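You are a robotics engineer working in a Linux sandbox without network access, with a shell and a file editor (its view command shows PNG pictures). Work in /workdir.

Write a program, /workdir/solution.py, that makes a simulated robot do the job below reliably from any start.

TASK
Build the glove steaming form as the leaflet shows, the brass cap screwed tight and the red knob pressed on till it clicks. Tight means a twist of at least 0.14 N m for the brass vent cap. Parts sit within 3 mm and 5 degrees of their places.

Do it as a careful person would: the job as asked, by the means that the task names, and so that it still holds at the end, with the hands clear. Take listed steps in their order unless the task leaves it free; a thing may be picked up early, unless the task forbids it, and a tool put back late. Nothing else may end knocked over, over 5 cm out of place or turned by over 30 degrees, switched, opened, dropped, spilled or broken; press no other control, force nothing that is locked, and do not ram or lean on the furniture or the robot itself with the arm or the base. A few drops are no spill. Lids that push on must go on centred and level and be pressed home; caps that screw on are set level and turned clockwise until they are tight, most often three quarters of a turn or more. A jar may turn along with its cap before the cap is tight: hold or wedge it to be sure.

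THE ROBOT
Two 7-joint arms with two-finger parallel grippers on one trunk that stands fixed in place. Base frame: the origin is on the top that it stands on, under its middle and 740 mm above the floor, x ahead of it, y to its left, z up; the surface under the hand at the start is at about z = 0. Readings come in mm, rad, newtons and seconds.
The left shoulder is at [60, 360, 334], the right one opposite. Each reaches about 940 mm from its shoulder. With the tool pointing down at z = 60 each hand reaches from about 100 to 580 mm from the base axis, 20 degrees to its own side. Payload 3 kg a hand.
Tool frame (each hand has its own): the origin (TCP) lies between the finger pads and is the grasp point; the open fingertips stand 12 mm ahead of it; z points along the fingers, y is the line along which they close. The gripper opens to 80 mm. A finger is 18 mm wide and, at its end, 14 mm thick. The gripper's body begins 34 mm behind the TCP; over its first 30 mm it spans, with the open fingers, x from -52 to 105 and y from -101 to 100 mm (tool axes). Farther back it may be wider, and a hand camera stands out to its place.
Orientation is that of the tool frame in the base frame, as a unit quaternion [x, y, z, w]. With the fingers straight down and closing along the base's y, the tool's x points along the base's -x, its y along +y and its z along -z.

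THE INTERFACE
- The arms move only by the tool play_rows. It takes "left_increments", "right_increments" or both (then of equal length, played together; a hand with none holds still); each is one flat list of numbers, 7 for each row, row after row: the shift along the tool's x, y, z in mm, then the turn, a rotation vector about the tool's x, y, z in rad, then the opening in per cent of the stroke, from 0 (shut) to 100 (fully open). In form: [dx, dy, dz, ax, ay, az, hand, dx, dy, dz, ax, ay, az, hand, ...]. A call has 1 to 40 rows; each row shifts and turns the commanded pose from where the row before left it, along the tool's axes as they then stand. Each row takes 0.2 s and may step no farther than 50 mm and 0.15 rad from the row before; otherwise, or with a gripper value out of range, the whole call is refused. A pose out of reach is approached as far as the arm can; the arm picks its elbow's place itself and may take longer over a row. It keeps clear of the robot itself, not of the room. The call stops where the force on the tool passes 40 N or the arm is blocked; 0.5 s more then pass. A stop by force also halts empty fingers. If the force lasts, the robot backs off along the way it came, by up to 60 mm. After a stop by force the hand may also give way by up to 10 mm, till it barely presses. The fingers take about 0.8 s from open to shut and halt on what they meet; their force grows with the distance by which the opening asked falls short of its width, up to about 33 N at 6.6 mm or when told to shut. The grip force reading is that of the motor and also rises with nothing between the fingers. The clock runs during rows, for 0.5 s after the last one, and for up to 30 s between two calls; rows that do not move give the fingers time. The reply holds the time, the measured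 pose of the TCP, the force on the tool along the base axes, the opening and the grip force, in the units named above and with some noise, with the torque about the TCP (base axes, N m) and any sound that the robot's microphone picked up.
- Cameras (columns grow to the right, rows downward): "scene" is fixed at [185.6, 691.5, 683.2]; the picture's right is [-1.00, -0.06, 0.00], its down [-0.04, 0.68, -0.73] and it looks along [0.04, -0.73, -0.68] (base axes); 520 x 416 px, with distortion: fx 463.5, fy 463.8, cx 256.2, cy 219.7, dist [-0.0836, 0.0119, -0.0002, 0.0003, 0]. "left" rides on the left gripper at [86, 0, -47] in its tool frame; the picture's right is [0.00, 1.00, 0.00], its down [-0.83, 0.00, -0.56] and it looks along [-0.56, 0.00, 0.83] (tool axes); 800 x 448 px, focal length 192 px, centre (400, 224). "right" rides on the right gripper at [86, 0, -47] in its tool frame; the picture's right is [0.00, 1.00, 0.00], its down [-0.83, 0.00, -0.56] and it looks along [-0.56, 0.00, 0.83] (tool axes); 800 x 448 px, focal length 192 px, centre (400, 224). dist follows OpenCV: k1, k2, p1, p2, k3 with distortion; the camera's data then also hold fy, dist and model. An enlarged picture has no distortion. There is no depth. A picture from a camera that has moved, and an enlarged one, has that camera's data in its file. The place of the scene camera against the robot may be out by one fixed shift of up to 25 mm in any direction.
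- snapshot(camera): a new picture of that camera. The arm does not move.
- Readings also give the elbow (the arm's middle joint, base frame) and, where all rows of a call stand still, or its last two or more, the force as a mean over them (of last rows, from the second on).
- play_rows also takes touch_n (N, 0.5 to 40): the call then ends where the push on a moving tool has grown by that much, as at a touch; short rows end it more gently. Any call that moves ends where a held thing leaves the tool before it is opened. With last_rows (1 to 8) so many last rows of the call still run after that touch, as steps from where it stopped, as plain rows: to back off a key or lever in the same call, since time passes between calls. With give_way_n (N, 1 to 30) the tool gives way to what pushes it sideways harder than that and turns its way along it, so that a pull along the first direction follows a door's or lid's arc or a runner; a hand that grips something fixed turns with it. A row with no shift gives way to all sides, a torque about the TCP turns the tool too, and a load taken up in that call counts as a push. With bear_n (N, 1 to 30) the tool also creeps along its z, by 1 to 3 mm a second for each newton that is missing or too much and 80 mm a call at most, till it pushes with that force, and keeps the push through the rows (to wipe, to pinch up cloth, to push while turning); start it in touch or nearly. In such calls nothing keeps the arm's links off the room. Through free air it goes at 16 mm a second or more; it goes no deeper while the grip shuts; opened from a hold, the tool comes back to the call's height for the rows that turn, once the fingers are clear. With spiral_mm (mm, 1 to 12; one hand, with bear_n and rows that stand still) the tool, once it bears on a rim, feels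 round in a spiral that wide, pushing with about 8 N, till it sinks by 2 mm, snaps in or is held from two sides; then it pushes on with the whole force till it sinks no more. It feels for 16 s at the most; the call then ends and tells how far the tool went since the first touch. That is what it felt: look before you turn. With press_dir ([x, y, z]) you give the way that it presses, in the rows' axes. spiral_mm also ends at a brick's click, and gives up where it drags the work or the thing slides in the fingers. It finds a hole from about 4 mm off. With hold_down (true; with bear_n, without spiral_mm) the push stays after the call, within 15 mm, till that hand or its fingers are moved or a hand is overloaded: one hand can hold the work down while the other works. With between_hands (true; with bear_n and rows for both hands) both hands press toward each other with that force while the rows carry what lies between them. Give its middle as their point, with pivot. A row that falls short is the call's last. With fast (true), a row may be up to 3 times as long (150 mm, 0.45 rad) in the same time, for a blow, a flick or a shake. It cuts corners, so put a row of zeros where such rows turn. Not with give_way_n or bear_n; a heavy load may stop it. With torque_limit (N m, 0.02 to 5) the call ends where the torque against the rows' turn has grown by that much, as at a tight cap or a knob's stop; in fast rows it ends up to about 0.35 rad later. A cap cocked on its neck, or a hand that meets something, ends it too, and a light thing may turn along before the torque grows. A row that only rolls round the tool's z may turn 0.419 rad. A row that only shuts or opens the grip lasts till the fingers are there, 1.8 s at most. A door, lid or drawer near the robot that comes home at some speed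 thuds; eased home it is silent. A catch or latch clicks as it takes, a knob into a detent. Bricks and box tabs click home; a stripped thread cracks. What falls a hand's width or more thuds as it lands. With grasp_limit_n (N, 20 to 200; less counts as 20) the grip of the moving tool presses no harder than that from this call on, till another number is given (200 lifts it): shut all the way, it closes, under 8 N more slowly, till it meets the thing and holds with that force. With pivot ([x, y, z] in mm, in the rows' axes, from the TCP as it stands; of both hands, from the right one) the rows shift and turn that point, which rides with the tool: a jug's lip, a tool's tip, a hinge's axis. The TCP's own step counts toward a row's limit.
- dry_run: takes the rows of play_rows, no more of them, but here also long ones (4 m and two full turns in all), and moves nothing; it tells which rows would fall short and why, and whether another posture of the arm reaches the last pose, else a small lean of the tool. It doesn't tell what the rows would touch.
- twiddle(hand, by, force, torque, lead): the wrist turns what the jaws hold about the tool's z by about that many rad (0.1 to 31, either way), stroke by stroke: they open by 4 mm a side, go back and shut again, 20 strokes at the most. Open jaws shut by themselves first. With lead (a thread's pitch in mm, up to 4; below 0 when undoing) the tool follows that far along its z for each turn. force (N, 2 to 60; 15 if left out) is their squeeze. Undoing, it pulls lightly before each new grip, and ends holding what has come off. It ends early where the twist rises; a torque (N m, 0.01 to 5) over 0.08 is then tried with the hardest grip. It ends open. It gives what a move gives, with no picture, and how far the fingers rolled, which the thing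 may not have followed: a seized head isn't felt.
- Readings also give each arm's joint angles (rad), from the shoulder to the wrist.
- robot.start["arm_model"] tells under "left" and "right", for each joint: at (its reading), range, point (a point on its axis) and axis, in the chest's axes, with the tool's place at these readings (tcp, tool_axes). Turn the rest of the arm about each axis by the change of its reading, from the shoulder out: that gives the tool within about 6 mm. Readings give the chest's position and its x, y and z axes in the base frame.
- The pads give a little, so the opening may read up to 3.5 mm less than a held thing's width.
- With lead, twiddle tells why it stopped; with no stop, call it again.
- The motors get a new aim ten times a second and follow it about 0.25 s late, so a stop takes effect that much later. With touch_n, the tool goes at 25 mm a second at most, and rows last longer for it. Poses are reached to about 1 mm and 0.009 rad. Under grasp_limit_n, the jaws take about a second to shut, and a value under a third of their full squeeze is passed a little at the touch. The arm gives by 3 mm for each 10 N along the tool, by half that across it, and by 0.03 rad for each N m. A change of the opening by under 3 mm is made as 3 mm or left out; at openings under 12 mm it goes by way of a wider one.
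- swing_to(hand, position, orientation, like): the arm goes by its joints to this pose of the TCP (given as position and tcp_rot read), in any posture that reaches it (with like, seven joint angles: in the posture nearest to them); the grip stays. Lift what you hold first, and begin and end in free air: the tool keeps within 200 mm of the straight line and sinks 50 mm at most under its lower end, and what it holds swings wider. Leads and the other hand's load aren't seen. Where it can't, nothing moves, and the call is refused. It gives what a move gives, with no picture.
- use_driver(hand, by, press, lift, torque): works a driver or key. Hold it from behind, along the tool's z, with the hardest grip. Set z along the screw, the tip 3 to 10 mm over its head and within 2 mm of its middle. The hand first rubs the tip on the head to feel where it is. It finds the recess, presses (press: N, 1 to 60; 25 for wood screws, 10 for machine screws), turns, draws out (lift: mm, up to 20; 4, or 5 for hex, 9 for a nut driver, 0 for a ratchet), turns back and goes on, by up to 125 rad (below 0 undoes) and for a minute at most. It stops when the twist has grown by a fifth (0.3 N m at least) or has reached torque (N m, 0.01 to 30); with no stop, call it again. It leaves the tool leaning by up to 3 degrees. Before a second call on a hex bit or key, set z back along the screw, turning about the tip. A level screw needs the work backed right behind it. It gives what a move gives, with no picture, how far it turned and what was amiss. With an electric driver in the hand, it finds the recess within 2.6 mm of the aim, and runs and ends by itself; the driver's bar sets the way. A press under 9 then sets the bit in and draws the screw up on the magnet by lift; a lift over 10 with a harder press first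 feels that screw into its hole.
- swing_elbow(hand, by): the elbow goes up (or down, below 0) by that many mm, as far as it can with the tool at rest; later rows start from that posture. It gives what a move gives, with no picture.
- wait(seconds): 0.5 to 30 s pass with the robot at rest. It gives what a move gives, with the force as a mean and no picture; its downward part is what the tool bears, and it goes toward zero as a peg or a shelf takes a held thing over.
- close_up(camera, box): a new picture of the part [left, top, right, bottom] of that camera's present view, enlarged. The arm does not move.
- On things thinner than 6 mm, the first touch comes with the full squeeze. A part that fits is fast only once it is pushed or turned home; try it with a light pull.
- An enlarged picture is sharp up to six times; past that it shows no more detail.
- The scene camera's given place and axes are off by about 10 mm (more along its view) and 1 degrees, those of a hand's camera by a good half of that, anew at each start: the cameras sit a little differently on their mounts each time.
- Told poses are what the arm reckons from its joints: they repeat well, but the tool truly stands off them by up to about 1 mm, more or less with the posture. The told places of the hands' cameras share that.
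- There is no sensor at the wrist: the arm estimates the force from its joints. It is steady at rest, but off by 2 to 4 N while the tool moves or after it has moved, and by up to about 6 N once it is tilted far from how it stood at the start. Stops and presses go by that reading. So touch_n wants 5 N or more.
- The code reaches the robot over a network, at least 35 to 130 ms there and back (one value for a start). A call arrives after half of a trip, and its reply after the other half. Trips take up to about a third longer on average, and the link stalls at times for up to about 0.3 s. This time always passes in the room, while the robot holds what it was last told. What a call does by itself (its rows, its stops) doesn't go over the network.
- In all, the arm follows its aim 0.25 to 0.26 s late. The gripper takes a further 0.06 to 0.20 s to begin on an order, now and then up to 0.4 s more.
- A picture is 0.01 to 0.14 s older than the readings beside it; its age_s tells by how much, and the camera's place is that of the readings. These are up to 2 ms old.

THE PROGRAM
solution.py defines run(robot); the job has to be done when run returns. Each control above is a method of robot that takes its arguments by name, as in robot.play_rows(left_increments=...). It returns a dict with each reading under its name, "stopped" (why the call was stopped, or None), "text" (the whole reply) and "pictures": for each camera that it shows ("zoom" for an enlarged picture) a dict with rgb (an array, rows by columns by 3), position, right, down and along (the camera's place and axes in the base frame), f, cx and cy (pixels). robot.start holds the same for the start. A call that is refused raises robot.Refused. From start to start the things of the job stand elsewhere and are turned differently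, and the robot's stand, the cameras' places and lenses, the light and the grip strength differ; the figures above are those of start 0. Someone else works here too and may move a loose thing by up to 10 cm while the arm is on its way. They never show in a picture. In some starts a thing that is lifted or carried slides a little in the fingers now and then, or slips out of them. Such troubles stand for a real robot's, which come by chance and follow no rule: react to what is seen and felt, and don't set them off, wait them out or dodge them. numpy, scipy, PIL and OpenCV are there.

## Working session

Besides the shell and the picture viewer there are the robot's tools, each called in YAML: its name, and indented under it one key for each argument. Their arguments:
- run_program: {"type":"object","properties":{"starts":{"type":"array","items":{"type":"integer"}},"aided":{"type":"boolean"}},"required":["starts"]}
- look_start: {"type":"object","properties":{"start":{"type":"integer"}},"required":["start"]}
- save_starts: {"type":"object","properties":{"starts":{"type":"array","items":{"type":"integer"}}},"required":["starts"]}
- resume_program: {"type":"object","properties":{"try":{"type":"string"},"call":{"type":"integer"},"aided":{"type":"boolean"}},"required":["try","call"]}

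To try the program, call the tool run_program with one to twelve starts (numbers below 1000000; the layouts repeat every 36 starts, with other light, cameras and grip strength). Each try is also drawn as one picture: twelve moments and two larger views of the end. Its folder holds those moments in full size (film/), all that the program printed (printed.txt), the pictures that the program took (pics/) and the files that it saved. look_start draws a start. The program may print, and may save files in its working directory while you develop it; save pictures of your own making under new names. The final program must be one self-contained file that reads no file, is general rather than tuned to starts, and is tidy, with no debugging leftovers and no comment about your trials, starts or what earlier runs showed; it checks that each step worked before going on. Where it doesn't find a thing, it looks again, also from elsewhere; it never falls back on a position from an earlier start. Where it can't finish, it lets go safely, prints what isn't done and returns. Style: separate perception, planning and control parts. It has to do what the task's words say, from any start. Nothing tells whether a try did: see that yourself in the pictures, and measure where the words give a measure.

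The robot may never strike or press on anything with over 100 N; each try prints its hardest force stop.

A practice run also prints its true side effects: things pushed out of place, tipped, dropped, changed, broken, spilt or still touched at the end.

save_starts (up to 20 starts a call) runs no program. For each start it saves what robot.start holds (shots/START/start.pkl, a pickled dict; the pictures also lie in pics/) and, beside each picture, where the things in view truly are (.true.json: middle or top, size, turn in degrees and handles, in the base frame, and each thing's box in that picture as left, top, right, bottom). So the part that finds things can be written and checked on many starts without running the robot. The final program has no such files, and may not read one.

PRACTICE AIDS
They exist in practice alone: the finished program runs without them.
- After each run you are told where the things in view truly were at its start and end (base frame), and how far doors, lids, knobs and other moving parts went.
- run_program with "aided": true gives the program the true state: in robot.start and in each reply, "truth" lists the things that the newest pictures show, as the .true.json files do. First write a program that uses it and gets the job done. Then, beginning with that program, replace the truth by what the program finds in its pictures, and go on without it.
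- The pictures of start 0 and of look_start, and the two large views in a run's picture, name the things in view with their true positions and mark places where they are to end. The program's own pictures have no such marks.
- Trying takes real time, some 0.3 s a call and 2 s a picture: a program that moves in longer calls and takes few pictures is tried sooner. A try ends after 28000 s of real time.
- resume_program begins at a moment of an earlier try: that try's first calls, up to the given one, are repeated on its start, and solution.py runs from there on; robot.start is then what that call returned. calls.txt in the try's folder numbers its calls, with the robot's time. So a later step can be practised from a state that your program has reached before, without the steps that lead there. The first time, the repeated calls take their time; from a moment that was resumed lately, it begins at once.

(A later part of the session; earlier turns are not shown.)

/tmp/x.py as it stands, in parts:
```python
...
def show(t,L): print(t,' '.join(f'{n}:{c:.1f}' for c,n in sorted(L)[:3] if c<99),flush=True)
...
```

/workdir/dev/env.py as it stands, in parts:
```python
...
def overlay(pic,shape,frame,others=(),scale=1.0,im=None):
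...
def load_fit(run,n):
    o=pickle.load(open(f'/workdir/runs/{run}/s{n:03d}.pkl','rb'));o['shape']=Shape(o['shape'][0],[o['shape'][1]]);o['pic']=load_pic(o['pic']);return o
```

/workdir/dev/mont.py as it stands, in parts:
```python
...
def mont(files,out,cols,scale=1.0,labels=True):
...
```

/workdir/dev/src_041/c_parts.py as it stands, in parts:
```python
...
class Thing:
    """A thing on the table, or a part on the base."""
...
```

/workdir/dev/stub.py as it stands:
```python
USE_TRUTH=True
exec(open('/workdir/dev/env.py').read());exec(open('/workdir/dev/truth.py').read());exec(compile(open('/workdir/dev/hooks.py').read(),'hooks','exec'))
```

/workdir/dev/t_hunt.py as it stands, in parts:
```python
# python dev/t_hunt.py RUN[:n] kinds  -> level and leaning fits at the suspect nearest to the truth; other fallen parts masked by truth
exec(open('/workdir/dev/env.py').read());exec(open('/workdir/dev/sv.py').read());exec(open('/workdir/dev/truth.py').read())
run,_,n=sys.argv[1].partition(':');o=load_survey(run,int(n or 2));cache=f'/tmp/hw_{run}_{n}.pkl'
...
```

```bash
cd /workdir; ls runs | tail -30; ls runs/044_start51 | head -20; wc runs/044_start51/log.txt; cat runs/044_start51/printed.txt | tail -30
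```

```text
036_start97
036_start99
037_start108
037_start109
037_start110
037_start111
037_start112
037_start114
037_start115
037_start116
037_start117
037_start127
037_start132
037_start139
038_start116
039_start116
040_start116
041_start109
041_start111
041_start115
041_start116
041_start127
042_start51
042_start53
042_start55
043_start53
044_start51
044_start53
044_start87
044_start89
calls.txt
film
film.png
log.txt
pics
printed.txt
s001.pkl
s002.pkl
s003.pkl
s004.pkl
s005.pkl
s006.pkl
s007.pkl
s008.pkl
s009.pkl
s010.pkl
s011.pkl
s012.pkl
s013.pkl
s014.pkl
  210  2648 14278 runs/044_start51/log.txt
the cap did not come between the fingers. / the left arm was stopped: stopped (left hand): the held thin / the left arm was stopped: stopped (left hand): the held thin / no hand can get at the palm. / no palm was found. / the palm did not come between the fingers. / the palm slid in the fingers. / the right arm was stopped: stopped (right hand): the held th / something is in the way to the palm. / something is in the way to the palm. / something is in the way to the palm. / the palm is not in the fingers. / Stopped: the left hand was stopped: stopped in row 4 (left hand): the held thing left the tool; the commanded pose is now the measured one. Not done: 
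```

```bash
cd /workdir; grep -v "^    #" runs/044_start51/log.txt | cut -c1-170 | sed -n '45,200p'
```

```text
t=334..345 cpu 0.1 lower proud 0.1
t=325..347 cpu 0.6 set_aside 
t=347..347 cpu 45.9 plan == cap  right tilt 55* cost 13.4 final False
  REF r [0.33 0.25 0.22 2.07 0.27 1.48 0.52] [-0.25  0.09  0.17  2.93  0.16  1.08  0.04] [ 184. -344.   80.] it found no way there; nothing moved
  REF r [0.04 0.17 0.19 2.5  0.22 1.28 0.28] [-0.25  0.09  0.17  2.93  0.16  1.08  0.04] [ 184. -344.   80.] it found no way there; nothing moved
  REF r [-0.04  0.13  0.11  2.71  0.2   1.18  0.15] [-0.25  0.09  0.17  2.93  0.16  1.08  0.04] [ 184. -344.   80.] it found no way there; nothing moved
  OFF r [-0.25  0.09  0.17  2.93  0.16  1.08  0.04] [-1.78  0.87  1.25  2.88 -0.74  1.35  0.8 ]
Trying again: the cap did not come between the fingers.
t=408..424 cpu 16.5 survey 
t=424..424 cpu 42.2 plan == cap  left tilt 55* cost 13.3 final False
t=424..473 cpu 0.3 grasp True w=27.1
t=481..490 cpu 0.1 lower proud -4.3
tw0.00 t=474..493 cpu 0.7 set_aside 
t=493..493 cpu 0.2 plan == cap  left tilt 0 cost 2.2 final True
t=493..497 cpu 0.2 grasp False w=79.9
t=497..497 cpu 13.8 plan == cap upside down right tilt 150 cost 8.4 final False
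t=497..524 cpu 0.3 grasp False w=79.9
t=524..524 cpu 0.6 plan == cap  left tilt 0 cost 3.0 final True
t=524..546 cpu 0.3 grasp True w=27.1
t=549..559 cpu 0.1 lower proud 4.5
tw-0.03     #30 form 0.2 -0.3 0.0 0.0 -0.0 0.1 s1.00 n46
t=561..562 cpu 0.1 see_seated cap 3.7
tw0.03     t=720 l [ 337. -176.   46.] F=[-2.9, -1.1, -2.2] w=42.2 heard='' the twist at the wrist rose to the torque asked for
tw0.28 t=562..728 cpu 0.8 screw 
t=728..730 cpu 0.2 see_seated cap -0.0
t=730..730 cpu 3.3 plan == knob  right tilt 53 cost 6.6 final True
t=730..751 cpu 0.2 grasp True w=31.0
t=757..769 cpu 0.1 lower proud 0.0
    t=796 l [ 207. -214.   63.] F=[-1.5, -0.1, -0.2] w=0.0 heard='snap' stopped in row 21 (left hand): the force on the tool changed by as much as was asked; the 
t=772..798 cpu 0.3 press 0.8 True
t=798..798 cpu 1.7 plan == cuff  left tilt 30 cost 5.6 final True
t=798..813 cpu 0.2 grasp True w=63.4
    t=816 l [171.  -0. 119.] F=[-1.9, 0.3, -0.8] w=13.9 heard='' stopped (left hand): the held thing left the tool; the commanded pose is now the measured 
Trying again: the left arm was stopped: stopped (left hand): the held thing left the tool; the commanded pose is now the measured one.
t=818..834 cpu 14.1 survey 
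t=834..834 cpu 11.3 plan == cuff lying back right tilt -90 cost 4.1 final False
t=834..865 cpu 0.3 grasp False w=79.9
t=865..865 cpu 11.4 plan == cuff lying right tilt -90 cost 3.0 final False
t=865..887 cpu 0.3 grasp True w=65.3
t=891..900 cpu 0.1 lower proud 0.5
t=889..902 cpu 0.6 set_aside 
t=902..902 cpu 0.1 plan == cuff lying right tilt 67 cost 2.5 final True
t=902..909 cpu 0.3 grasp False w=77.5
t=909..909 cpu 0.1 plan == cuff lying right tilt 67 cost 2.5 final True
t=909..920 cpu 0.3 grasp True w=64.4
t=926..937 cpu 0.2 lower proud 72.2
t=955..956 cpu 0.2 see_seated cuff -0.3
t=956..956 cpu 1.1 plan == palm  left tilt 0 cost 2.1 final True
t=956..976 cpu 0.2 grasp True w=24.1
    t=981 l [301. -11. 204.] F=[-1.3, -1.7, -2.1] w=0.0 heard='thud' stopped (left hand): the held thing left the tool; the commanded pose is now the measured 
Trying again: the left arm was stopped: stopped (left hand): the held thing left the tool; the commanded pose is now the measured one.
t=982..998 cpu 65.9 survey 
t=998..998 cpu 47.7 plan none
Trying again: no hand can get at the palm.
  SURVEY missing ['palm', 'long finger'] []
t=998..1042 cpu 27.2 survey 
Trying again: no palm was found.
t=1042..1084 cpu 64.1 survey 
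t=1084..1084 cpu 14.4 plan == palm leaning left tilt 90 cost 2.1 final False
Trying again: the palm did not come between the fingers.
t=1136..1155 cpu 25.5 survey 
t=1155..1155 cpu 12.8 plan == palm flat back right tilt 90 cost 1.7 final False
t=1155..1198 cpu 0.1 grasp True w=17.2
Trying again: the palm slid in the fingers.
    t=1214 r [238.  45. 147.] F=[-1.8, -0.8, -1.2] w=0.0 heard='' stopped (right hand): the held thing left the tool; the commanded pose is now the measured
Trying again: the right arm was stopped: stopped (right hand): the held thing left the tool; the commanded pose is now the measured one.
  SURVEY missing ['short finger'] []
t=1215..1228 cpu 66.6 survey 
t=1228..1228 cpu 14.0 plan == palm flat back left tilt 85 cost 3.6 final False
Trying again: something is in the way to the palm.
t=1272..1291 cpu 29.6 survey 
t=1291..1291 cpu 14.6 plan == palm flat back right tilt 85 cost 3.3 final False
Trying again: something is in the way to the palm.
t=1335..1350 cpu 66.3 survey 
t=1350..1350 cpu 16.0 plan == palm flat back left tilt -85 cost 5.5 final False
Trying again: something is in the way to the palm.
t=1391..1407 cpu 31.7 survey 
t=1407..1407 cpu 13.7 plan == palm flat back right tilt -85 cost 5.1 final False
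t=1407..1449 cpu 0.2 grasp True w=20.5
Trying again: the palm is not in the fingers.
t=1452..1465 cpu 51.0 survey 
t=1465..1465 cpu 14.0 plan == palm flat back left tilt 90 cost 6.8 final False
t=1465..1507 cpu 0.2 grasp True w=20.5
    t=1508 l [258.  45.  55.] F=[-0.5, -0.2, -0.6] w=0.0 heard='' stopped in row 4 (left hand): the held thing left the tool; the commanded pose is now the 
Stopped: the left hand was stopped: stopped in row 4 (left hand): the held thing left the tool; the commanded pose is now the measured one. Not done: palm, thumb, short f
```

View /workdir/runs/044_start51/film.png

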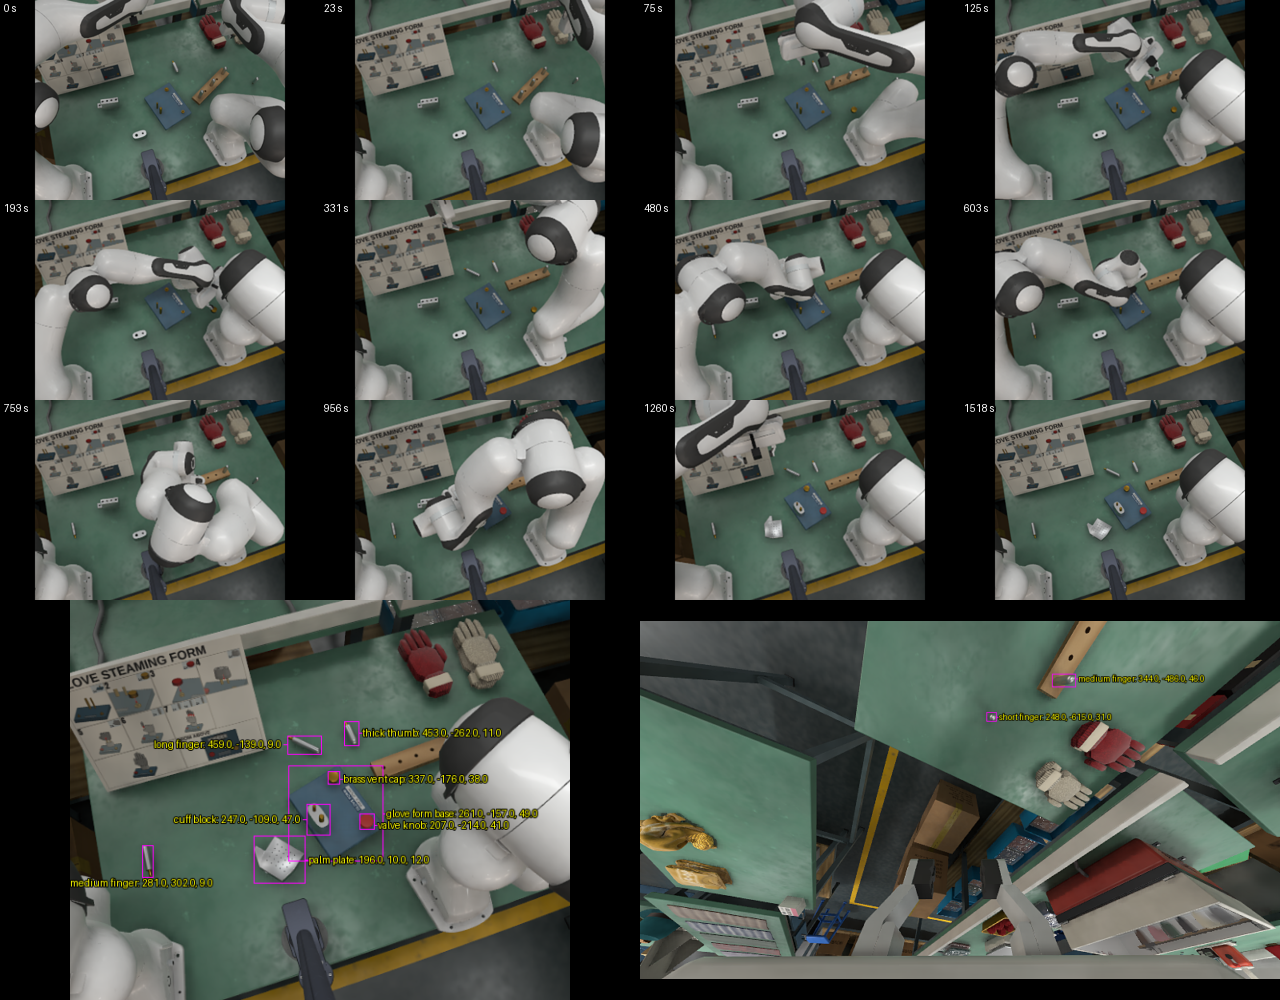

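```bash
cd /workdir; cat src/c_parts.py; grep -n "^    #" runs/044_start51/log.txt | tail -22
```

```text
# =============================================================================
# The parts, as the leaflet shows them. Each frame lies in the middle of the
# part's underside; the base has its label toward -y and the thick post toward -x.
# =============================================================================

PLATE_TOP, POST_TOP, PEG = 24.0, 97.0, 16.0
POSTS = ((-14.0, 12.0), (15.0, 8.0))        # x and diameter
POST_ROW = 50.0
STEM, STUD = (-68.0, -40.0), (68.0, -40.0)
STEM_TOP, STUD_TOP = 42.0, 39.0
CUFF_HEIGHT, PALM_HEIGHT, STEP_HEIGHT, RACK_HEIGHT = 45.0, 82.0, 40.0, 22.0
SOCKETS, THUMB_SOCKET = (-30.0, -10.0, 10.0, 30.0), -54.0
RACK_HOLES = (-90.0, -45.0, 0.0, 45.0, 90.0)


def hexagon(x, y, z, width, count):
    angles = np.pi / 2 + np.arange(6) * np.pi / 3
    return loop(np.c_[x + width / 3 ** 0.5 * np.cos(angles), y + width / 3 ** 0.5 * np.sin(angles), np.full(6, z)], count)


def base_shape():
    solids = solid((0, 0, 12), (190, 150, 24), 4, 4)
    edges = [rectangle(-91, 91, -71, 71, 20, 14, 4), rectangle(-91, 91, -71, 71, 4, 6, 4),
             rectangle(-35.2, 35.2, -63.1, -53.1, 24.1, 6), line((-35, -41.1, 24.1), (35, -41.1, 24.1), 6)]
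    for x, size in POSTS:
        solids += rod(x, POST_ROW, PLATE_TOP, POST_TOP, size - 0.3, 2.5)
        edges += [line((x, POST_ROW, 27), (x, POST_ROW, 93), 12, size / 2 - 0.15),
                  ring(x, POST_ROW, POST_TOP - 0.3, size - 3, 10), ring(x, POST_ROW, PLATE_TOP, size - 0.3, 8)]
    for (x, y), nut, shoulder, size, end, top in ((STEM, 14, 31.6, 5.8, 5, STEM_TOP), (STUD, 19.3, 29.6, 9.8, 7.7, STUD_TOP)):
        solids += rod(x, y, PLATE_TOP, shoulder, nut) + rod(x, y, PLATE_TOP, top - 0.3, size, 1.5)
        edges += [hexagon(x, y, shoulder, nut, 3), hexagon(x, y, PLATE_TOP, nut, 2), ring(x, y, top - 0.3, end, 8),
                  line((x, y, shoulder + 1), (x, y, top - 2), 3, size / 2)]
    return Shape(solids, edges)


def cuff_shape():
    solids = solid((0, 0, 22.5), (62, 30, 45), 13) + solid((0, 0, 10), (65, 35, 20), 16)
    edges = [oval(0, 0, CUFF_HEIGHT, 62.1, 30.1, 48, power=3), oval(0, 0, 0, 68, 38, 20, power=3)]
    edges += [ring(x, 0, z, size + 0.4, 16) for x, size in POSTS for z in (0, CUFF_HEIGHT)]
    edges += [line((x, 0, z - 1), (x, 0, z + 1), 1, 18.8 - z / 11.5) for x in (-15.8, 15.8) for z in range(5, 41, 5)]
    return Shape(solids, edges)


def palm_shape():
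    solids = (solid((0, 0, 58), (80.4, 24, 48), 1.2, 1.2) + solid((0, 0, 20), (62, 24, 40), 1.2, 1.2)
              + solid((-48, 0, 35), (35.6, 24, 10), 1.2, 1.2) + solid((-35, 0, 25), (30, 24, 14), 1.2, 1.2))
    edges = [rectangle(-39, 39, -10.8, 10.8, PALM_HEIGHT - 1.2, 10, 1.2), ring(THUMB_SOCKET, 0, STEP_HEIGHT, 8.5, 12),
             rectangle(-64.6, -39, -10.8, 10.8, STEP_HEIGHT - 1.2, 5, 1.2), rectangle(-30, 29, -10.8, 10.8, 1.2, 4, 1.2)]
    edges += [ring(x, 0, PALM_HEIGHT, 8.5, 12) for x in SOCKETS]
    for y in (-10.8, 10.8):
        edges += [line((x, y, 44), (x, y, 78), 4, 1.2) for x in (-39, 39)]
        edges += [line((39, y, 34), (29.5, y, 0), 4, 1.2), line((-64.6, y, 30.4), (-30.7, y, 1.2), 4, 1.2)]
    return Shape(solids, edges)


def vents_shape():
    """Some of the steam holes in the palm's faces; they only show from near by."""
    face = Shape([], [ring(x, z, 0, 2.4, 4) for x, z in grid((-24, 0, 24), (23, 45, 67))])
    return face.at(pose(12 * Y, turn(X, np.pi / 2))) + face.at(pose(-12 * Y, turn(X, np.pi / 2)))


def digit_shape(size, length):
    solids = rod(0, 0, PEG, length - size / 2, size) + rod(0, 0, length - size, length, size, size / 2) + rod(0, 0, 0, PEG, 8, 1.5)
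    return Shape(solids, [line((0, 0, PEG + 1), (0, 0, length - size / 2), 12, size / 2), ball((0, 0, length - size / 2), size, 26),
                          ring(0, 0, PEG, size, 14), line((0, 0, 2), (0, 0, PEG), 4, 3.9), ring(0, 0, 0.3, 6, 6)])


def disc_shape(size, low, high, hub, bore):
    edges = [ring(0, 0, high - 1.2, size, 32, 1.2), ring(0, 0, low + 0.5, size, 24, 0.5), ring(0, 0, 0, bore, 16),
             line((0, 0, low + 2), (0, 0, high - 2), 3, size / 2)]
    return Shape(rod(0, 0, low, high, size, 1.2) + rod(0, 0, 0, high - 2, hub, 1.2), edges + [ring(0, 0, 0, hub, 10)] * (low > 0))


def rack_shape():
    return Shape(solid((0, 0, 11), (230, 50, RACK_HEIGHT)),
                 [rectangle(-115, 115, -25, 25, z, 14) for z in (0, RACK_HEIGHT)]
                 + [ring(x, 0, RACK_HEIGHT, 9.2, 10) for x in RACK_HOLES[1::2]])


def leaflet_shape():
    """A folded card that stands like a tent, its printed side toward -y."""
    ridge, solids = np.array([0, 50.0, 265.0]), solid((0, 0, 1), (420, 193, 2))
    for foot in (-96.5 * Y, 96.5 * Y):
        side = ridge - foot
        solids += solid(foot * 0.98 + side / 2, (420, 4, np.linalg.norm(side)), rotation=turn(X, -np.arctan2(side[1], side[2])))
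    return Shape(solids, [loop([(-210, -96.5, 2), (210, -96.5, 2), ridge + 210 * X, ridge - 210 * X], 24)])


def jaw_edges(opening):
    """The clear edges of the gripper's own two fingers, in the tool's frame."""
    edges = np.vstack([
        line((7.47, 1, 10.77), (7.47, 13.5, 10.77), 14), line((8.83, 9.44, -5), (8.83, 9.44, 6), 10),
        line((8.72, 14.38, -5), (8.72, 14.38, 6), 10), line((-8.77, 0.5, -5.51), (-8.77, 7.5, -5.51), 10),
        line((-8, 8.02, -5.96), (8, 8.02, -5.96), 12), line((-8.3, -0.03, -5.5), (-3.8, -0.03, -5.5), 5),
        line((9.01, 16.39, -7.25), (10.19, 23.79, -20.08), 14), line((-9.06, 8.77, -7.32), (-10.05, 15.54, -19.1), 12)])
    edges[:, 1] += opening / 2
    return Shape([], [edges, edges * (1, -1, 1, 1, -1, 1, 1)])


def jaw_solids(opening):
    """What of the gripper can hide things from its camera."""
    solids = solid((0, 0, -57), (42, 204, 46))
    for side in (-1, 1):
        for y, z, size in ((7.2, 3, (17.5, 14.4, 18)), (14, -10, (19, 12, 9)), (19, -18, (21, 13, 9)), (19, -28, (21, 15, 12))):
            solids += solid((0, side * (opening / 2 + y), z), size)
    return solids


# What of the robot stands on the table: the camera pole and the feet of the two arms.
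POLE = (rod(0, 0, 0, 45, 110) + solid((-5, 0, 60), (90, 60, 50), 15) + solid((-16, 0, 92), (188, 54, 16), 6)
        + solid((-98, 0, 477), (64, 64, 800), 32, rotation=turn(Y, -0.22)))
ARM_FEET = [part for y in (-360, 360) for part in
            rod(60, y, 0, 140, 156) + rod(60, y, 0, 390, 124) + solid((0, y, 12), (180, 220, 24), 15)]

SHAPES = {
    "base": base_shape(), "rack": rack_shape(), "cuff": cuff_shape(), "palm": palm_shape(),
    "cap": disc_shape(28, 0, 16, 20, 10), "knob": disc_shape(32, 6, 18, 14, 6), "thumb": digit_shape(22, 70),
    "short finger": digit_shape(17, 63), "medium finger": digit_shape(17, 80), "long finger": digit_shape(17, 94),
    "leaflet": leaflet_shape(),
}
CLOSE_SHAPES = {**SHAPES, "palm": SHAPES["palm"] + vents_shape()}
DIGITS = {"thumb": (22.0, 70.0), "short finger": (17.0, 63.0), "medium finger": (17.0, 80.0), "long finger": (17.0, 94.0)}
DISCS = {"cap": 28.0, "knob": 32.0}
PALM_FOOT = PLATE_TOP + CUFF_HEIGHT
FINGER_FOOT = PALM_FOOT + PALM_HEIGHT - PEG

# The leaflet's steps: the kind of part, its place on the base, and how far above that it first meets the work.
STEPS = [
    ("cap", (*STUD, 30.0), STUD_TOP - 30.0),
    ("knob", (*STEM, 32.0), STEM_TOP - 32.0),
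    ("cuff", (0.0, POST_ROW, PLATE_TOP), POST_TOP - PLATE_TOP),
    ("palm", (0.0, POST_ROW, PALM_FOOT), POST_TOP - PALM_FOOT),
    ("thumb", (THUMB_SOCKET, POST_ROW, PALM_FOOT + STEP_HEIGHT - PEG), PEG),
    ("short finger", (SOCKETS[3], POST_ROW, FINGER_FOOT), PEG),
    ("medium finger", (SOCKETS[2], POST_ROW, FINGER_FOOT), PEG),
    ("medium finger", (SOCKETS[0], POST_ROW, FINGER_FOOT), PEG),
    ("long finger", (SOCKETS[1], POST_ROW, FINGER_FOOT), PEG),
]


def rests_for(kind):
    """The ways that a part can rest on a level face, each as its pose over the spot on which it rests."""
    height = SHAPES[kind].height
    rests = {"upright": pose(), "upside down": pose(height * Z, turn(X, np.pi))}
    if kind in DIGITS:
        return {"upright": pose(), "lying": pose((-height / 2, 0, DIGITS[kind][0] / 2), turn(Y, np.pi / 2))}
    if kind in DISCS:
        return {**rests, "lying": pose((-height / 2, 0, DISCS[kind] / 2), turn(Y, np.pi / 2))}
    if kind == "cuff":
        return {**rests, "lying": pose((0, 22.5, 20.4), turn(X, 1.693)), "lying back": pose((0, -22.5, 20.4), turn(X, -1.693)),
                "on end": pose((-22.5, 0, 34), turn(Y, 1.65)), "on end back": pose((22.5, 0, 34), turn(Y, -1.65))}
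    return {**rests, "lying": pose((-41, 0, 40.2), turn(Y, np.pi / 2)), "slanted": pose((38, 0, 20), turn(Y, -0.7)),
            "flat": pose((0, 41, 12), turn(X, np.pi / 2)), "flat back": pose((0, -41, 12), turn(X, -np.pi / 2))}


RESTS = {kind: rests_for(kind) for kind, _, _ in STEPS}

# The half turns after which a part looks nearly the same.
TWINS = {kind: [pose(SHAPES[kind].middle, turn(axis, np.pi)) @ pose(-SHAPES[kind].middle) for axis in axes]
         for kind, axes in (("cap", [X]), ("knob", [X]), ("cuff", [X, Y, Z]))}


class Thing:
    """A thing on the table, or a part on the base."""

    def __init__(self, kind, frame, shape=None):
        self.kind, self.frame, self.shape = kind, frame, shape or SHAPES[kind]

    @property
    def solids(self):
        return placed(self.frame, self.shape.solids)

    @property
    def middle(self):
        return carry(self.frame, self.shape.middle)

    @property
    def round(self):
        return self.kind in DIGITS or self.kind in DISCS

    @property
    def rest(self):
        """The name of the way that it rests."""
        up, rests = self.frame[2, :3], RESTS.get(self.kind, {"upright": pose()})
        leans = {name: abs(angle_between(rest[2, :3], Z) - angle_between(up, Z)) if self.round else angle_between(rest[2, :3], up)
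                 for name, rest in rests.items()}
        return min(leans, key=leans.get) if min(leans.values()) < 0.15 else "leaning"

    def gap(self, solids):
        """How far it is from the table and from these solids."""
        points = np.vstack([self.shape.at(self.frame).rims(1e4 * axis)[0] for axis in (X, Y)])
        return min(points[:, 2].min(), distance(solids, points, 60.0).min())

    @property
    def upright(self):
        return self.frame[2, 2] > 0.95
148:    #61 loose -0.3 -0.1 -0.2 -0.0 0.0 -0.8 s0.50 n52
150:    #62 held -0.2 -0.5 -0.0 -0.8 -0.5 0.5 s0.49 n42
151:    #63 held 0.3 -0.3 -0.2 -1.3 -0.1 0.6 s0.79 n68
152:    #64 form 0.5 0.4 0.0 -0.0 -0.0 -0.0 s0.92 n12
153:    #65 form 0.7 0.3 0.1 -0.0 -0.0 -0.1 s0.89 n139
154:    #66 held 0.0 -0.0 -0.0 -0.3 -0.3 -0.1 s0.76 n65
156:    #67 form -0.3 0.2 0.0 -0.0 0.0 0.0 s1.00 n42
157:    #68 seated 0.0 -0.0 -0.3 0.1 -0.2 -0.8 s1.00 n48
160:    #69 loose 0.3 0.3 0.1 0.0 0.0 0.1 s0.85 n87
162:    #70 held -0.4 -0.1 0.1 0.1 0.0 0.0 s0.70 n77
173:    #71 loose -1.1 0.6 0.0 0.0 0.0 -0.1 s0.55 n92
177:    #72 loose 0.1 0.5 0.1 -0.0 -0.0 -0.5 s0.66 n76
179:    #73 held -6.4 -0.1 -1.5 -0.2 8.2 -0.2 s0.49 n36
180:    #74 held 0.1 -0.1 0.1 0.1 -0.6 0.0 s0.21 n14
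181:    #75 held -13.8 0.1 5.1 -0.4 13.6 0.2 s0.54 n37
183:    #76 held -0.4 0.3 -0.1 0.2 0.1 -0.0 s0.38 n20
184:    #77 held -0.6 0.2 0.1 0.1 0.1 0.0 s0.52 n34
190:    #78 loose -0.5 0.1 0.2 -0.0 0.0 -0.1 s0.57 n71
194:    #79 loose 0.5 0.1 0.1 -0.0 -0.0 -0.0 s0.64 n79
198:    #80 loose 0.5 -0.5 -0.0 0.0 -0.0 -1.0 s0.72 n63
202:    #81 loose 0.3 0.8 -0.0 0.0 -0.0 0.1 s0.66 n59
207:    #82 loose -0.5 0.1 0.2 -0.0 0.0 0.1 s0.55 n64
```

```bash
cd /workdir; ls dev; sed -n 1,60p dev/env.py; cat dev/mont.py | head -20
```

```text
__pycache__
base_cam.pkl
base_tcp.pkl
bundle.py
cal.pkl
env.py
fits.py
hooks.py
l1.png
l2.png
last.sh
lay.py
lib.py
log.sh
m.png
m1.png
m2.png
mont.py
mount_left.pkl
mount_right.pkl
p_drop.py
resume.py
sim.py
simall.sh
simdrop.py
solution_037.py
src_033
src_041
st.pkl
stub.py
sub.py
sv.py
t0.py
t1.py
t_base.py
t_cal.py
t_cal2.py
t_cal3.py
t_cal4.py
t_cal5.py
t_draw.py
t_fing.py
t_g.py
t_gs.py
t_gs2.py
t_hold.py
t_hunt.py
t_hunt.sh
t_kin.py
t_lf.py
t_ov.py
t_ov2.py
t_ov3.py
t_parts.py
t_plan.py
t_plan2.py
t_rng.py
t_self.py
t_sv0.py
t_up.py
top.py
topdrop.py
tri.py
truth.py
why.py
why2.py
whydrop.py
whyreal.py
whyshove.py
xp.py
import sys,glob,pickle,time,os
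sys.path.insert(0,'/workdir/dev')
for _f in sorted(glob.glob('/workdir/src/*.py')): exec(compile(open(_f).read(),_f,'exec'))
from mont import mont
np.set_printoptions(precision=2,suppress=True,linewidth=170)
def overlay(pic,shape,frame,others=(),scale=1.0,im=None):
    if im is None: im=cv2.resize(pic.rgb[...,::-1].astype(np.uint8),None,fx=scale,fy=scale,interpolation=cv2.INTER_CUBIC)
    pts,tan=visible_edges(shape,frame,pic,others)
    if not len(pts): return im
    px,n=pic.across(carry(frame,pts),tan@frame[:3,:3].T)
    d,w=find_edges(pic,px,n,2)
    for p,dd,ww in zip(px,d,w):
        cv2.circle(im,tuple(np.round(((p+.5)*scale-.5)*8).astype(int)),10,(0,255,0) if abs(dd)<1.3 and ww>.3 else (255,0,255),-1,cv2.LINE_AA,3)
    return im
def load_pic(d):
    p=Picture.__new__(Picture);rgb=cv2.imdecode(d['png'],1)
    Picture.__init__(p,dict(right=X,down=Y,along=Z,f=d['focal'],cx=d['centre'][0]+.5,cy=d['centre'][1]+.5,rgb=rgb),np.zeros(3),np.eye(4));p.tool,p.frame=d['tool'],d['frame']
    if 'blocked' in d: p.blocked=cv2.imdecode(d['blocked'],0)>0
    return p
def load_fit(run,n):
    o=pickle.load(open(f'/workdir/runs/{run}/s{n:03d}.pkl','rb'));o['shape']=Shape(o['shape'][0],[o['shape'][1]]);o['pic']=load_pic(o['pic']);return o
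import sys,cv2,numpy as np
def mont(files,out,cols,scale=1.0,labels=True):
    ims=[cv2.imread(f) if isinstance(f,str) else f for f in files]
    ims=[cv2.resize(i,None,fx=scale,fy=scale,interpolation=cv2.INTER_AREA if scale<1 else cv2.INTER_CUBIC) for i in ims]
    h=max(i.shape[0] for i in ims);w=max(i.shape[1] for i in ims)
    rows=(len(ims)+cols-1)//cols
    M=np.zeros((rows*h,cols*w,3),np.uint8)
    for k,i in enumerate(ims):
        r,c=divmod(k,cols);M[r*h:r*h+i.shape[0],c*w:c*w+i.shape[1]]=i
        if labels and isinstance(files[k],str): cv2.putText(M,files[k][-28:],(c*w+3,r*h+12),0,0.4,(0,255,255),1)
    cv2.imwrite(out,M)
if __name__=='__main__':
    mont(sys.argv[4:],sys.argv[1],int(sys.argv[2]),float(sys.argv[3]))
```

```bash
cd /workdir; export OMP_NUM_THREADS=1 OPENBLAS_NUM_THREADS=1; cat > dev/show.py <<'E'
# python dev/show.py RUN N...  -> dev/m.png : close fits with overlay
import sys;A=sys.argv[1:]
exec(open('/workdir/dev/env.py').read())
ims=[]
for n in A[1:]:
    o=load_fit(A[0],int(n));im=overlay(o['pic'],o['shape'],o['found'],o['others'],0.8);cv2.putText(im,f"{n} {o['who']} {o['kind']}",(4,16),0,.6,(0,255,255),2);ims.append(im)
    print(n,o['kind'],o['found'][:3,3],Thing(o['kind'],o['found']).rest,o['found'][2,:3])
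mont(ims,'/workdir/dev/m.png',2 if len(ims)<=6 else 3,1.0 if len(ims)<=6 else .75)
E
python dev/show.py 044_start51 71 72 73 78 80 81
```

```text
71 palm [308.26  -3.42  14.28] leaning [-0.14 -0.94  0.31]
72 palm [262.21  36.09  12.09] flat back [-0. -1.  0.]
73 palm [257.59  36.96  64.08] flat back [-0.14 -0.99  0.05]
78 palm [204.55  71.75  12.15] flat back [ 0. -1.  0.]
80 palm [205.6   70.74  11.98] flat back [-0. -1. -0.]
81 palm [206.23  70.93  11.98] flat back [-0. -1. -0.]
```

View /workdir/dev/m.png

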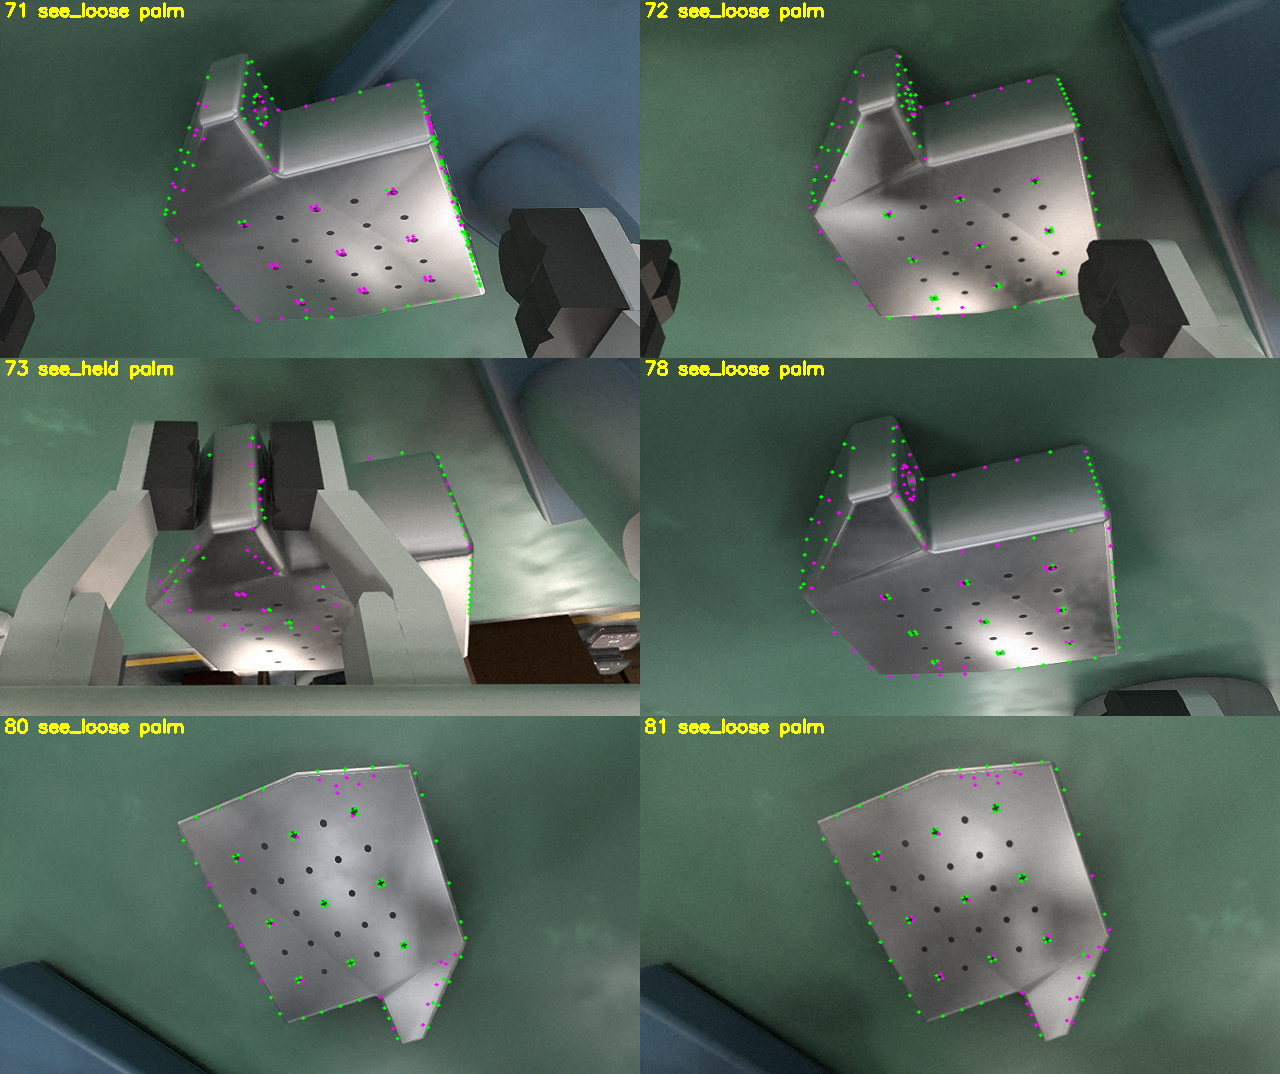

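```bash
cd /workdir; grep -h " press " runs/0{27,33,41,42,44}*/log.txt | sed 's/.*press //' | sort | uniq -c | sort -k2,2n | tr '\n' ';'; echo; grep -h "heard=" runs/0*/log.txt | sed "s/.*heard=//; s/row [0-9]*/row N/; s/(left hand)//; s/(right hand)//" | cut -c1-110 | sort | uniq -c | sort -rn | head -20; grep -B3 -A3 blocked runs/044_start87/log.txt | cut -c1-220; cat dev/p_drop.py
```

```text
      1 -0.5 False;      1 -0.5 True;      2 -0.2 True;      1 -0.1 True;      1 -0.0 True;      5 0.0 True;      7 0.1 True;      1 0.2 True;      4 0.3 True;      2 0.4 True;      3 0.5 True;      4 0.6 True;      1 0.8 True;      1 2.0 False;      1 7.3 False;
    122 '' stopped in row N : the torque grew by the amount asked; the commanded pose is now the measured one
     84 '' the twist at the wrist rose to the torque asked for
     47 'snap' 
     24 'thud' 
     16 '' stopped in row N : it sank and bears again, or is held from two sides; the com
      9 '' stopped in row N : it sank and bears again, or is held from two sides; the comm
      4 '' stopped in row N : the held thing left the tool; the commanded pose is now the
      3 'thud' stopped : the held thing left the tool; the commanded pose is now the measured 
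      3 'snap' stopped in row N : the force on the tool changed by as much as was asked; the 
      3 '' stopped : the held thing left the tool; the commanded pose is now the measured 
      2 '' stopped in row N : the held thing left the tool; the commanded pose is now the 
      2 '' stopped in row N : the arm was blocked (arm near the robot's body); the comman
      2 '' stopped : the held thing left the tool; the commanded pose is now the measured
      1 'thud, thud' stopped : the held thing left the tool; the commanded pose is now the measured
      1 'snap' stopped in row N : the force on the tool passed its limit at 50 N (the reading
      1 '' stopped in row N : the force on the tool passed its limit at 46 N (the reading
      1 '' stopped in row N : the force on the tool passed its limit at 45 N (the readings
      1 '' stopped in row N : the force on the tool passed its limit at 40 N (the readings
      1 '' stopped in row N : the force on the tool changed by as much as was asked; the commanded pose now l
      1 '' stopped in row N : the arm was blocked (hand on something outside); the comma
t=655..665 cpu 0.1 lower proud 10.2
    t=669 r [ 208. -215.   52.] F=[-1.1, -0.8, -1.3] w=31.1 heard='' stopped in row 8 (right hand): it sank and bears again, or is held from two sides; the com
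    #33 form -0.2 0.3 -0.0 -0.0 0.0 0.1 s0.97 n68
    t=685 r [ 206. -214.   67.] F=[1.4, -0.2, -1.0] w=0.0 heard='' stopped in row 11 (right hand): the arm was blocked (arm near the robot's body); the comma
    t=689 r [ 207. -214.   64.] F=[-0.2, 2.3, 2.2] w=0.0 heard='' stopped in row 13 (right hand): the arm was blocked (hand on something outside); the comma
t=671..690 cpu 0.3 press 2.0 False
t=690..690 cpu 1.4 plan == cuff  right tilt 45 cost 4.9 final True
    #34 loose -0.1 0.2 0.0 0.0 -0.0 -0.0 s0.89 n90
exec(open('/workdir/dev/stub.py').read())
def _run(robot):
    n=int(os.getcwd().split('start')[-1]);R=np.random.default_rng(n)
    job=Job(robot);job.prepare();job.survey();w=job.world
    for step in (0,1,2,3,5,6):
        kind,seat,travel=STEPS[step]
        try:
            part=[t for t in w.loose if t.kind==kind][0]
            for _ in range(3):
                plan=job.planner.plan(part,seat,travel)
                if plan.thing is part and job.grasp(plan): break
            else: continue
            h=job.active;job.lift(h,part)
            st=place_station(job.planner.room(h.name),part,h.grip,job.planner.goal(seat,travel),h.joints)
            if st.cost<np.inf:
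                o=job.other(h);way=[h.joints]+Room(h.arm,w.solids()+arm_solids(o.arm,o.joints)).route(h.joints,st.joints,h.width,h.load)
                u=R.uniform(0,len(way)-1);k=int(u)
                for q in way[1:k+1]+[way[k]+(u-k)*(way[k+1]-way[k])]: h.swing(q)
            print('DROP',kind,h.held[:3,3].round(),np.degrees(np.arccos(h.held[2,2])).round())
            h.order=60;d=np.r_[h.tool[:3,:3].T@np.r_[R.normal(0,8,2),0],R.normal(0,.03,3)]
            h.play([d]*3);h.part=h.grip=None;h.open_to(80);h.rise(50)
        except Trouble as e: print('T',e);job.back_off()
    for _ in range(2):
        try: job.survey()
        except Trouble as e: print('T',e)
    out=[];T=[t for t in ST['truth'].values()];seen=set()
    for t in T:
        k=KIND.get(t['name'],t['name'])
        if k not in('cap','knob','cuff','palm') or k in seen: continue
        seen.add(k);print('FELL',k,t['centre'],t['size'],t['yaw'],t['tilt'],t['foot_top_z'])
        for tilt in (0,45,-45):
            try:
                ch=[]
                for name in HANDS:
                    tools=pose(np.add(t['centre'],(0,0,t['size'][2]/2+55)),turn(Z,SPINS)@turn(Y,np.radians(tilt))@DOWN);room=job.planner.room(name)
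                    c,q=room.reach(tools);c=c+crowding(np.minimum(room.body_gap(tools),room.jaw_gap(tools,80))-5,20)+room.blindness(carry(tools,MOUNT[:3,3]),np.array(t['centre']));ch.append((c.min()+(name!=job.active.name),name,q[c.argmin()]))
                c,name,q=min(ch,key=lambda x:x[0]);h=job.hands[name]
                if c==np.inf: continue
                job.travel(h,q);s=max(t['size'])/2
                p=h.look(np.array(t['centre'])+grid((-s,s),(-s,s),(0,)),16,h.jaws);out.append((k,tilt,t,dump(p)))
            except Trouble as e: print('T',e)
    pickle.dump(out,open('fell.pkl','wb'))
```

```bash
cd /workdir; cat src/f_kinematics.py | sed -n 1,60p; cat src/a_geometry.py | grep -A2 "^def " | grep -v "^--" | grep -E "^def|\"\"\"" ; cat dev/sim.py
```

```text
# =============================================================================
# Planning: kinematics
# =============================================================================

# Spheres (link, x, y, z, radius) that cover an arm stretched straight up, from its shoulder.
ARM_SPHERES = np.array(
    [(1, 0, y, 0, 60) for y in (-75, -25, 25, 75)]
    + [(2, 0, -30, 70, 60), (2, 0, 30, 70, 60), (2, 0, 0, 125, 62), (2, 0, 0, 175, 60)]
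    + [(3, 0, 0, 220, 60), (3, 30, 0, 265, 64)] + [(3, 82, y, 316, 58) for y in (-55, 0, 55)]
    + [(4, 25, 0, 370, 66), (4, 0, 0, 420, 60)]
    + [(5, 0, 0, 475, 60)] + [(5, 0, y, z, r) for s in (-1, 1) for y, z, r in
                              ((s * 35, 525, 50), (s * 70, 580, 42), (s * 82, 635, 42), (s * 72, 700, 56))]
    + [(6, 0, 0, 700, 58), (6, -45, 0, 690, 56), (6, -88, 0, 662, 48), (6, -88, 0, 700, 48),
       (6, -88, 0, 738, 48), (7, -88, 0, 775, 48)], float)


class Kinematics:
    """Forward and inverse kinematics of one arm, built from the robot's own arm model."""

    def __init__(self, start, hand):
        model = start["arm_model"][hand]
        chest = pose(start["chest position"], np.transpose(start["chest axes"]))
        self.limits = np.array(model["range"])
        self.points, self.axes = carry(chest, model["point"]), unit(model["axis"]) @ chest[:3, :3].T
        self.tool = chest @ pose(model["tcp"], Rotation.from_matrix(np.transpose(model["tool_axes"])).as_matrix())
        links = self.links(-np.array(model["at"]))
        self.points = np.array([carry(f, p) for f, p in zip(links, self.points)])
        self.axes = np.array([f[:3, :3] @ a for f, a in zip(links, self.axes)])
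        self.tool = links[6] @ self.tool
        self.shoulder, self.wrist = self.points[1], self.points[5]
        self.side = np.sign(self.shoulder[1])

    def joint(self, index, angle):
        rotation = turn(self.axes[index], angle)
        return pose(self.points[index] - rotation @ self.points[index], rotation)

    def links(self, joints):
        """How each of the seven links has moved from the stretched posture."""
        frames = [self.joint(0, joints[..., 0])]
        for index in range(1, 7):
            frames.append(frames[-1] @ self.joint(index, joints[..., index]))
        return np.stack(frames, -3)

    def forward(self, joints):
        return self.links(np.asarray(joints, float))[..., 6, :, :] @ self.tool

    def spheres(self, links):
        """Centres of the arm's spheres for the link poses."""
        frames = links[..., ARM_SPHERES[:, 0].astype(int) - 1, :3, :]
        centres = np.c_[ARM_SPHERES[:, 1:4] + self.shoulder, np.ones(len(ARM_SPHERES))]
        return (frames @ centres[..., None])[..., 0]

    def slack(self, joints):
        """Distance of the nearest joint from its end."""
        return np.minimum(joints - self.limits[:, 0], self.limits[:, 1] - joints).min(-1)

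    def postures(self, targets, count=44):
        """All postures for each tool pose, over a range of the last joint; NaN where there is none."""
        last = np.linspace(*self.limits[6], count + 2)[1:-1]
def unit(v):
def turn(axis, angle):
    """Rotation matrices about one axis, for one angle or an array of them."""
def pose(place=(0, 0, 0), rotation=np.eye(3)):
def inverse(frame):
def carry(frame, points):
    """Points given in a frame (or a stack of frames), in that frame's parent."""
def shifted(frame, by):
def nudge(step):
    """The pose for a shift and a rotation vector."""
def difference(frame, other):
    """Shift and rotation vector from one pose to another, in the first one's axes."""
def apart(frame, other):
    """How far two poses differ: mm, with a degree counted as one mm."""
def between(first, last, shares):
def angle_between(a, b):
def wrap(angle):
def heading(frame):
def grid(*axes):
    """Every combination of the values, one row for each."""
# offline kinematic run of Job: python dev/sim.py [-m SEED] [-v] layouts...
exec(open('/workdir/dev/env.py').read());exec(open('/workdir/dev/truth.py').read())
from lay import things
from collections import Counter
import io,contextlib,traceback
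def layout(s):
    for f in sorted(glob.glob(f'/workdir/runs/*/survey1.pkl'))[::-1]:
        if int(f.split('/')[-2].split('start')[1])%36==s:
            T=pickle.load(open(f,'rb'))['truth']
            if T and len(from_truth(T)[0])==12: return from_truth(T)
    T,C=from_truth(things(s));have=Counter(t.kind for t in T)
    if not have['rack']:
        F=[t.frame for t in T if t.kind in('medium finger','long finger')];T.append(Thing('rack',pose(np.mean([f[:3,3] for f in F],0)*(1,1,0),F[0][:3,:3])))
    for k in('cap','knob','short finger'):
        if not have[k]: T.append(Thing(k,pose((500,-60,0))))
    return T,C
class Stuck(Exception): pass
class Refused(Exception): pass
class Fake:
    Refused=Refused
    def __init__(s,n):
        s.start=pickle.load(open(f'/workdir/shots/{n}/start.pkl','rb'));s.r={k:v for k,v in s.start.items() if k!='pictures'};s.arm={h:Kinematics(s.start,h) for h in HANDS};s.short=[]
        for h in HANDS: s.set(h,np.array(s.r[h+'_joint angles']))
    def set(s,h,q):
        T=s.arm[h].forward(q);s.r.update({h+'_position':T[:3,3],h+'_tcp_rot':Rotation.from_matrix(T[:3,:3]).as_quat(),h+'_joint angles':q});return dict(s.r)
    def go(s,k):
        h=[h for h in HANDS if h+'_increments' in k][0];rows=np.reshape(k[h+'_increments'],(-1,7));a=s.arm[h];q=np.array(s.r[h+'_joint angles']);T=a.forward(q);ok=True
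        for r in rows:
            if np.any(r[:6]):
                T=T@nudge(r[:6]);p=a.follow(q[None],T[None],3)[0]
                if np.isnan(p).any(): p=a.follow(q[None],T[None],14)[0]
                if np.isnan(p).any() or a.slack(p)<0: ok=False
                if not np.isnan(p).any(): q=p
        return h,q,ok,rows[-1,6]
    def play_rows(s,**k):
        h,q,ok,w=s.go(k);s.r[h+'_grip_width']=w*.8 if w else s.r[h+'_grip_width']
        if not ok: s.short.append(sys._getframe(5).f_code.co_name)
        return s.set(h,q)
    def dry_run(s,**k): return dict(text='every row is in reach' if s.go(k)[2] else 'no')
    def swing_to(s,hand,like,**k): return s.set(hand,np.array(like))
    def wait(s,**k): return dict(s.r)
Hand.calibrate=lambda s:True;Hand.overview=lambda s:None;Hand.twiddle=lambda s,a:False
tl=lambda g:f'{np.degrees(np.arctan2(np.hypot(*g.tool[2,:2])*np.sign(g.tool[2,0]),-g.tool[2,2])):.0f}'+'*'*(g.start is not g.tool)
_plan=Planner.plan
def plan(s,part,*a):
    r=_plan(s,part,*a)
    if not r.hand: raise Stuck(f'no plan for {part.kind} {part.rest} {part.middle.round()}')
    if r.cost>6 or not r.goal.final or VERB: print(f"{r.thing.kind[:3]}{'' if r.goal.final else '>'}{r.hand[0]}{tl(r.grip)}:{r.cost:.0f}")
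    ST['w']=r.grip.width;return r
Planner.plan=plan;ST={}
_shut=Hand.shut
def shut(s,*a): _shut(s);s.width=s.robot.r[s.name+'_grip_width']=ST['w']
Hand.shut=shut;Hand.has_part=True
class Sim(Job):
    move=None
    def survey(s,look=True):
        for hand in (s.active,s.other(s.active))*look:
            for x,y in VIEWS[s.surveys%2][hand.name]: s.travel(hand,s.planner.viewpoint(hand.name,x,y))
        if not s.surveys:
            T,C=s.truth;w=s.world;w.base=[t for t in T if t.kind=='base'][0];w.loose=[t for t in T if t is not w.base]
            w.clutter=FAR_SIDE+[b for f,h,_,_ in C for b in solid((f[0,3]+20,f[1,3],22.5),(2*(np.abs(f[:3,:3])@h)[0]+50,2*(np.abs(f[:3,:3])@h)[1]+8,45),15)]
            w.spots=grid(np.arange(200,480,20),np.arange(-440,341,20),[15])
        s.surveys+=1;s.lost=False
    def see(s,hand,thing):
        if s.move and s.move(s,thing): raise Lost('moved')
    def see_form(s,*a): pass
    def see_held(s,*a): pass
    def see_seated(s,*a): return np.inf if FEEL else 0
    def lower(s,hand,frame,travel):
        hand.settle(shifted(frame@hand.grip.tool,(0,0,travel+4)));hand.move(frame@hand.grip.tool);return 0
    def bears_twist(s,h): return True
    def press(s,part,seat):
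        hand,st=s.hover(part,seat,press_station);hand.move(st.tool);hand.rise(55);return 0,True
FEEL='FEEL' in os.environ
def mover(seed):
    R=np.random.default_rng(seed);kind=STEPS[R.integers(9)][0];st={}
    def f(job,thing):
        if st or thing.kind!=kind or thing.frame[2,3]>1 and thing.upright or thing.kind not in RESTS: return
        st[0]=1;S=job.world.solids(thing)+POLE+ARM_FEET;old=thing.frame
        for _ in range(200):
            d=R.uniform(40,100)*turn(Z,R.uniform(0,7))@X;m=thing.middle*(1,1,0);F=pose(m+d,turn(Z,R.uniform(-.5,.5)))@pose(-m)@old
            if distance(S,carry(F,thing.shape.edges[:,:3]),50).min()>22 and 60<F[0,3]<560: thing.frame=F;print(f'moved {kind} to {F[:2,3].round()}');return True
    return f
def simulate(n,seed=None,prep=None):
    rob=Fake(n);job=Sim(rob);job.truth=layout(n);job.move=seed is not None and mover(seed*100+n);out=io.StringIO();t=time.time()
    if prep: prep(job)
    with contextlib.redirect_stdout(out):
        try: job.build();res='ok'
        except (Trouble,Stuck) as e: res=f'FAIL {STEPS[job.done][0]}: {e}'
        job.finish()
    L=[l.replace('Trying again: ','!')[:44] for l in out.getvalue().split('\n') if l];L=[l for k,l in enumerate(L) if not k or l!=L[k-1]]
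    print(n,res,f'{time.time()-t:.0f}s',' '.join(L)[:260],set(rob.short) or '',flush=True);return job
VERB='-v' in sys.argv
if __name__=='__main__':
    A=[a for a in sys.argv[1:] if a!='-v'];seed=None
    if A[0]=='-m': seed=int(A[1]);A=A[2:]
    for n in map(int,A): simulate(n,seed)
```

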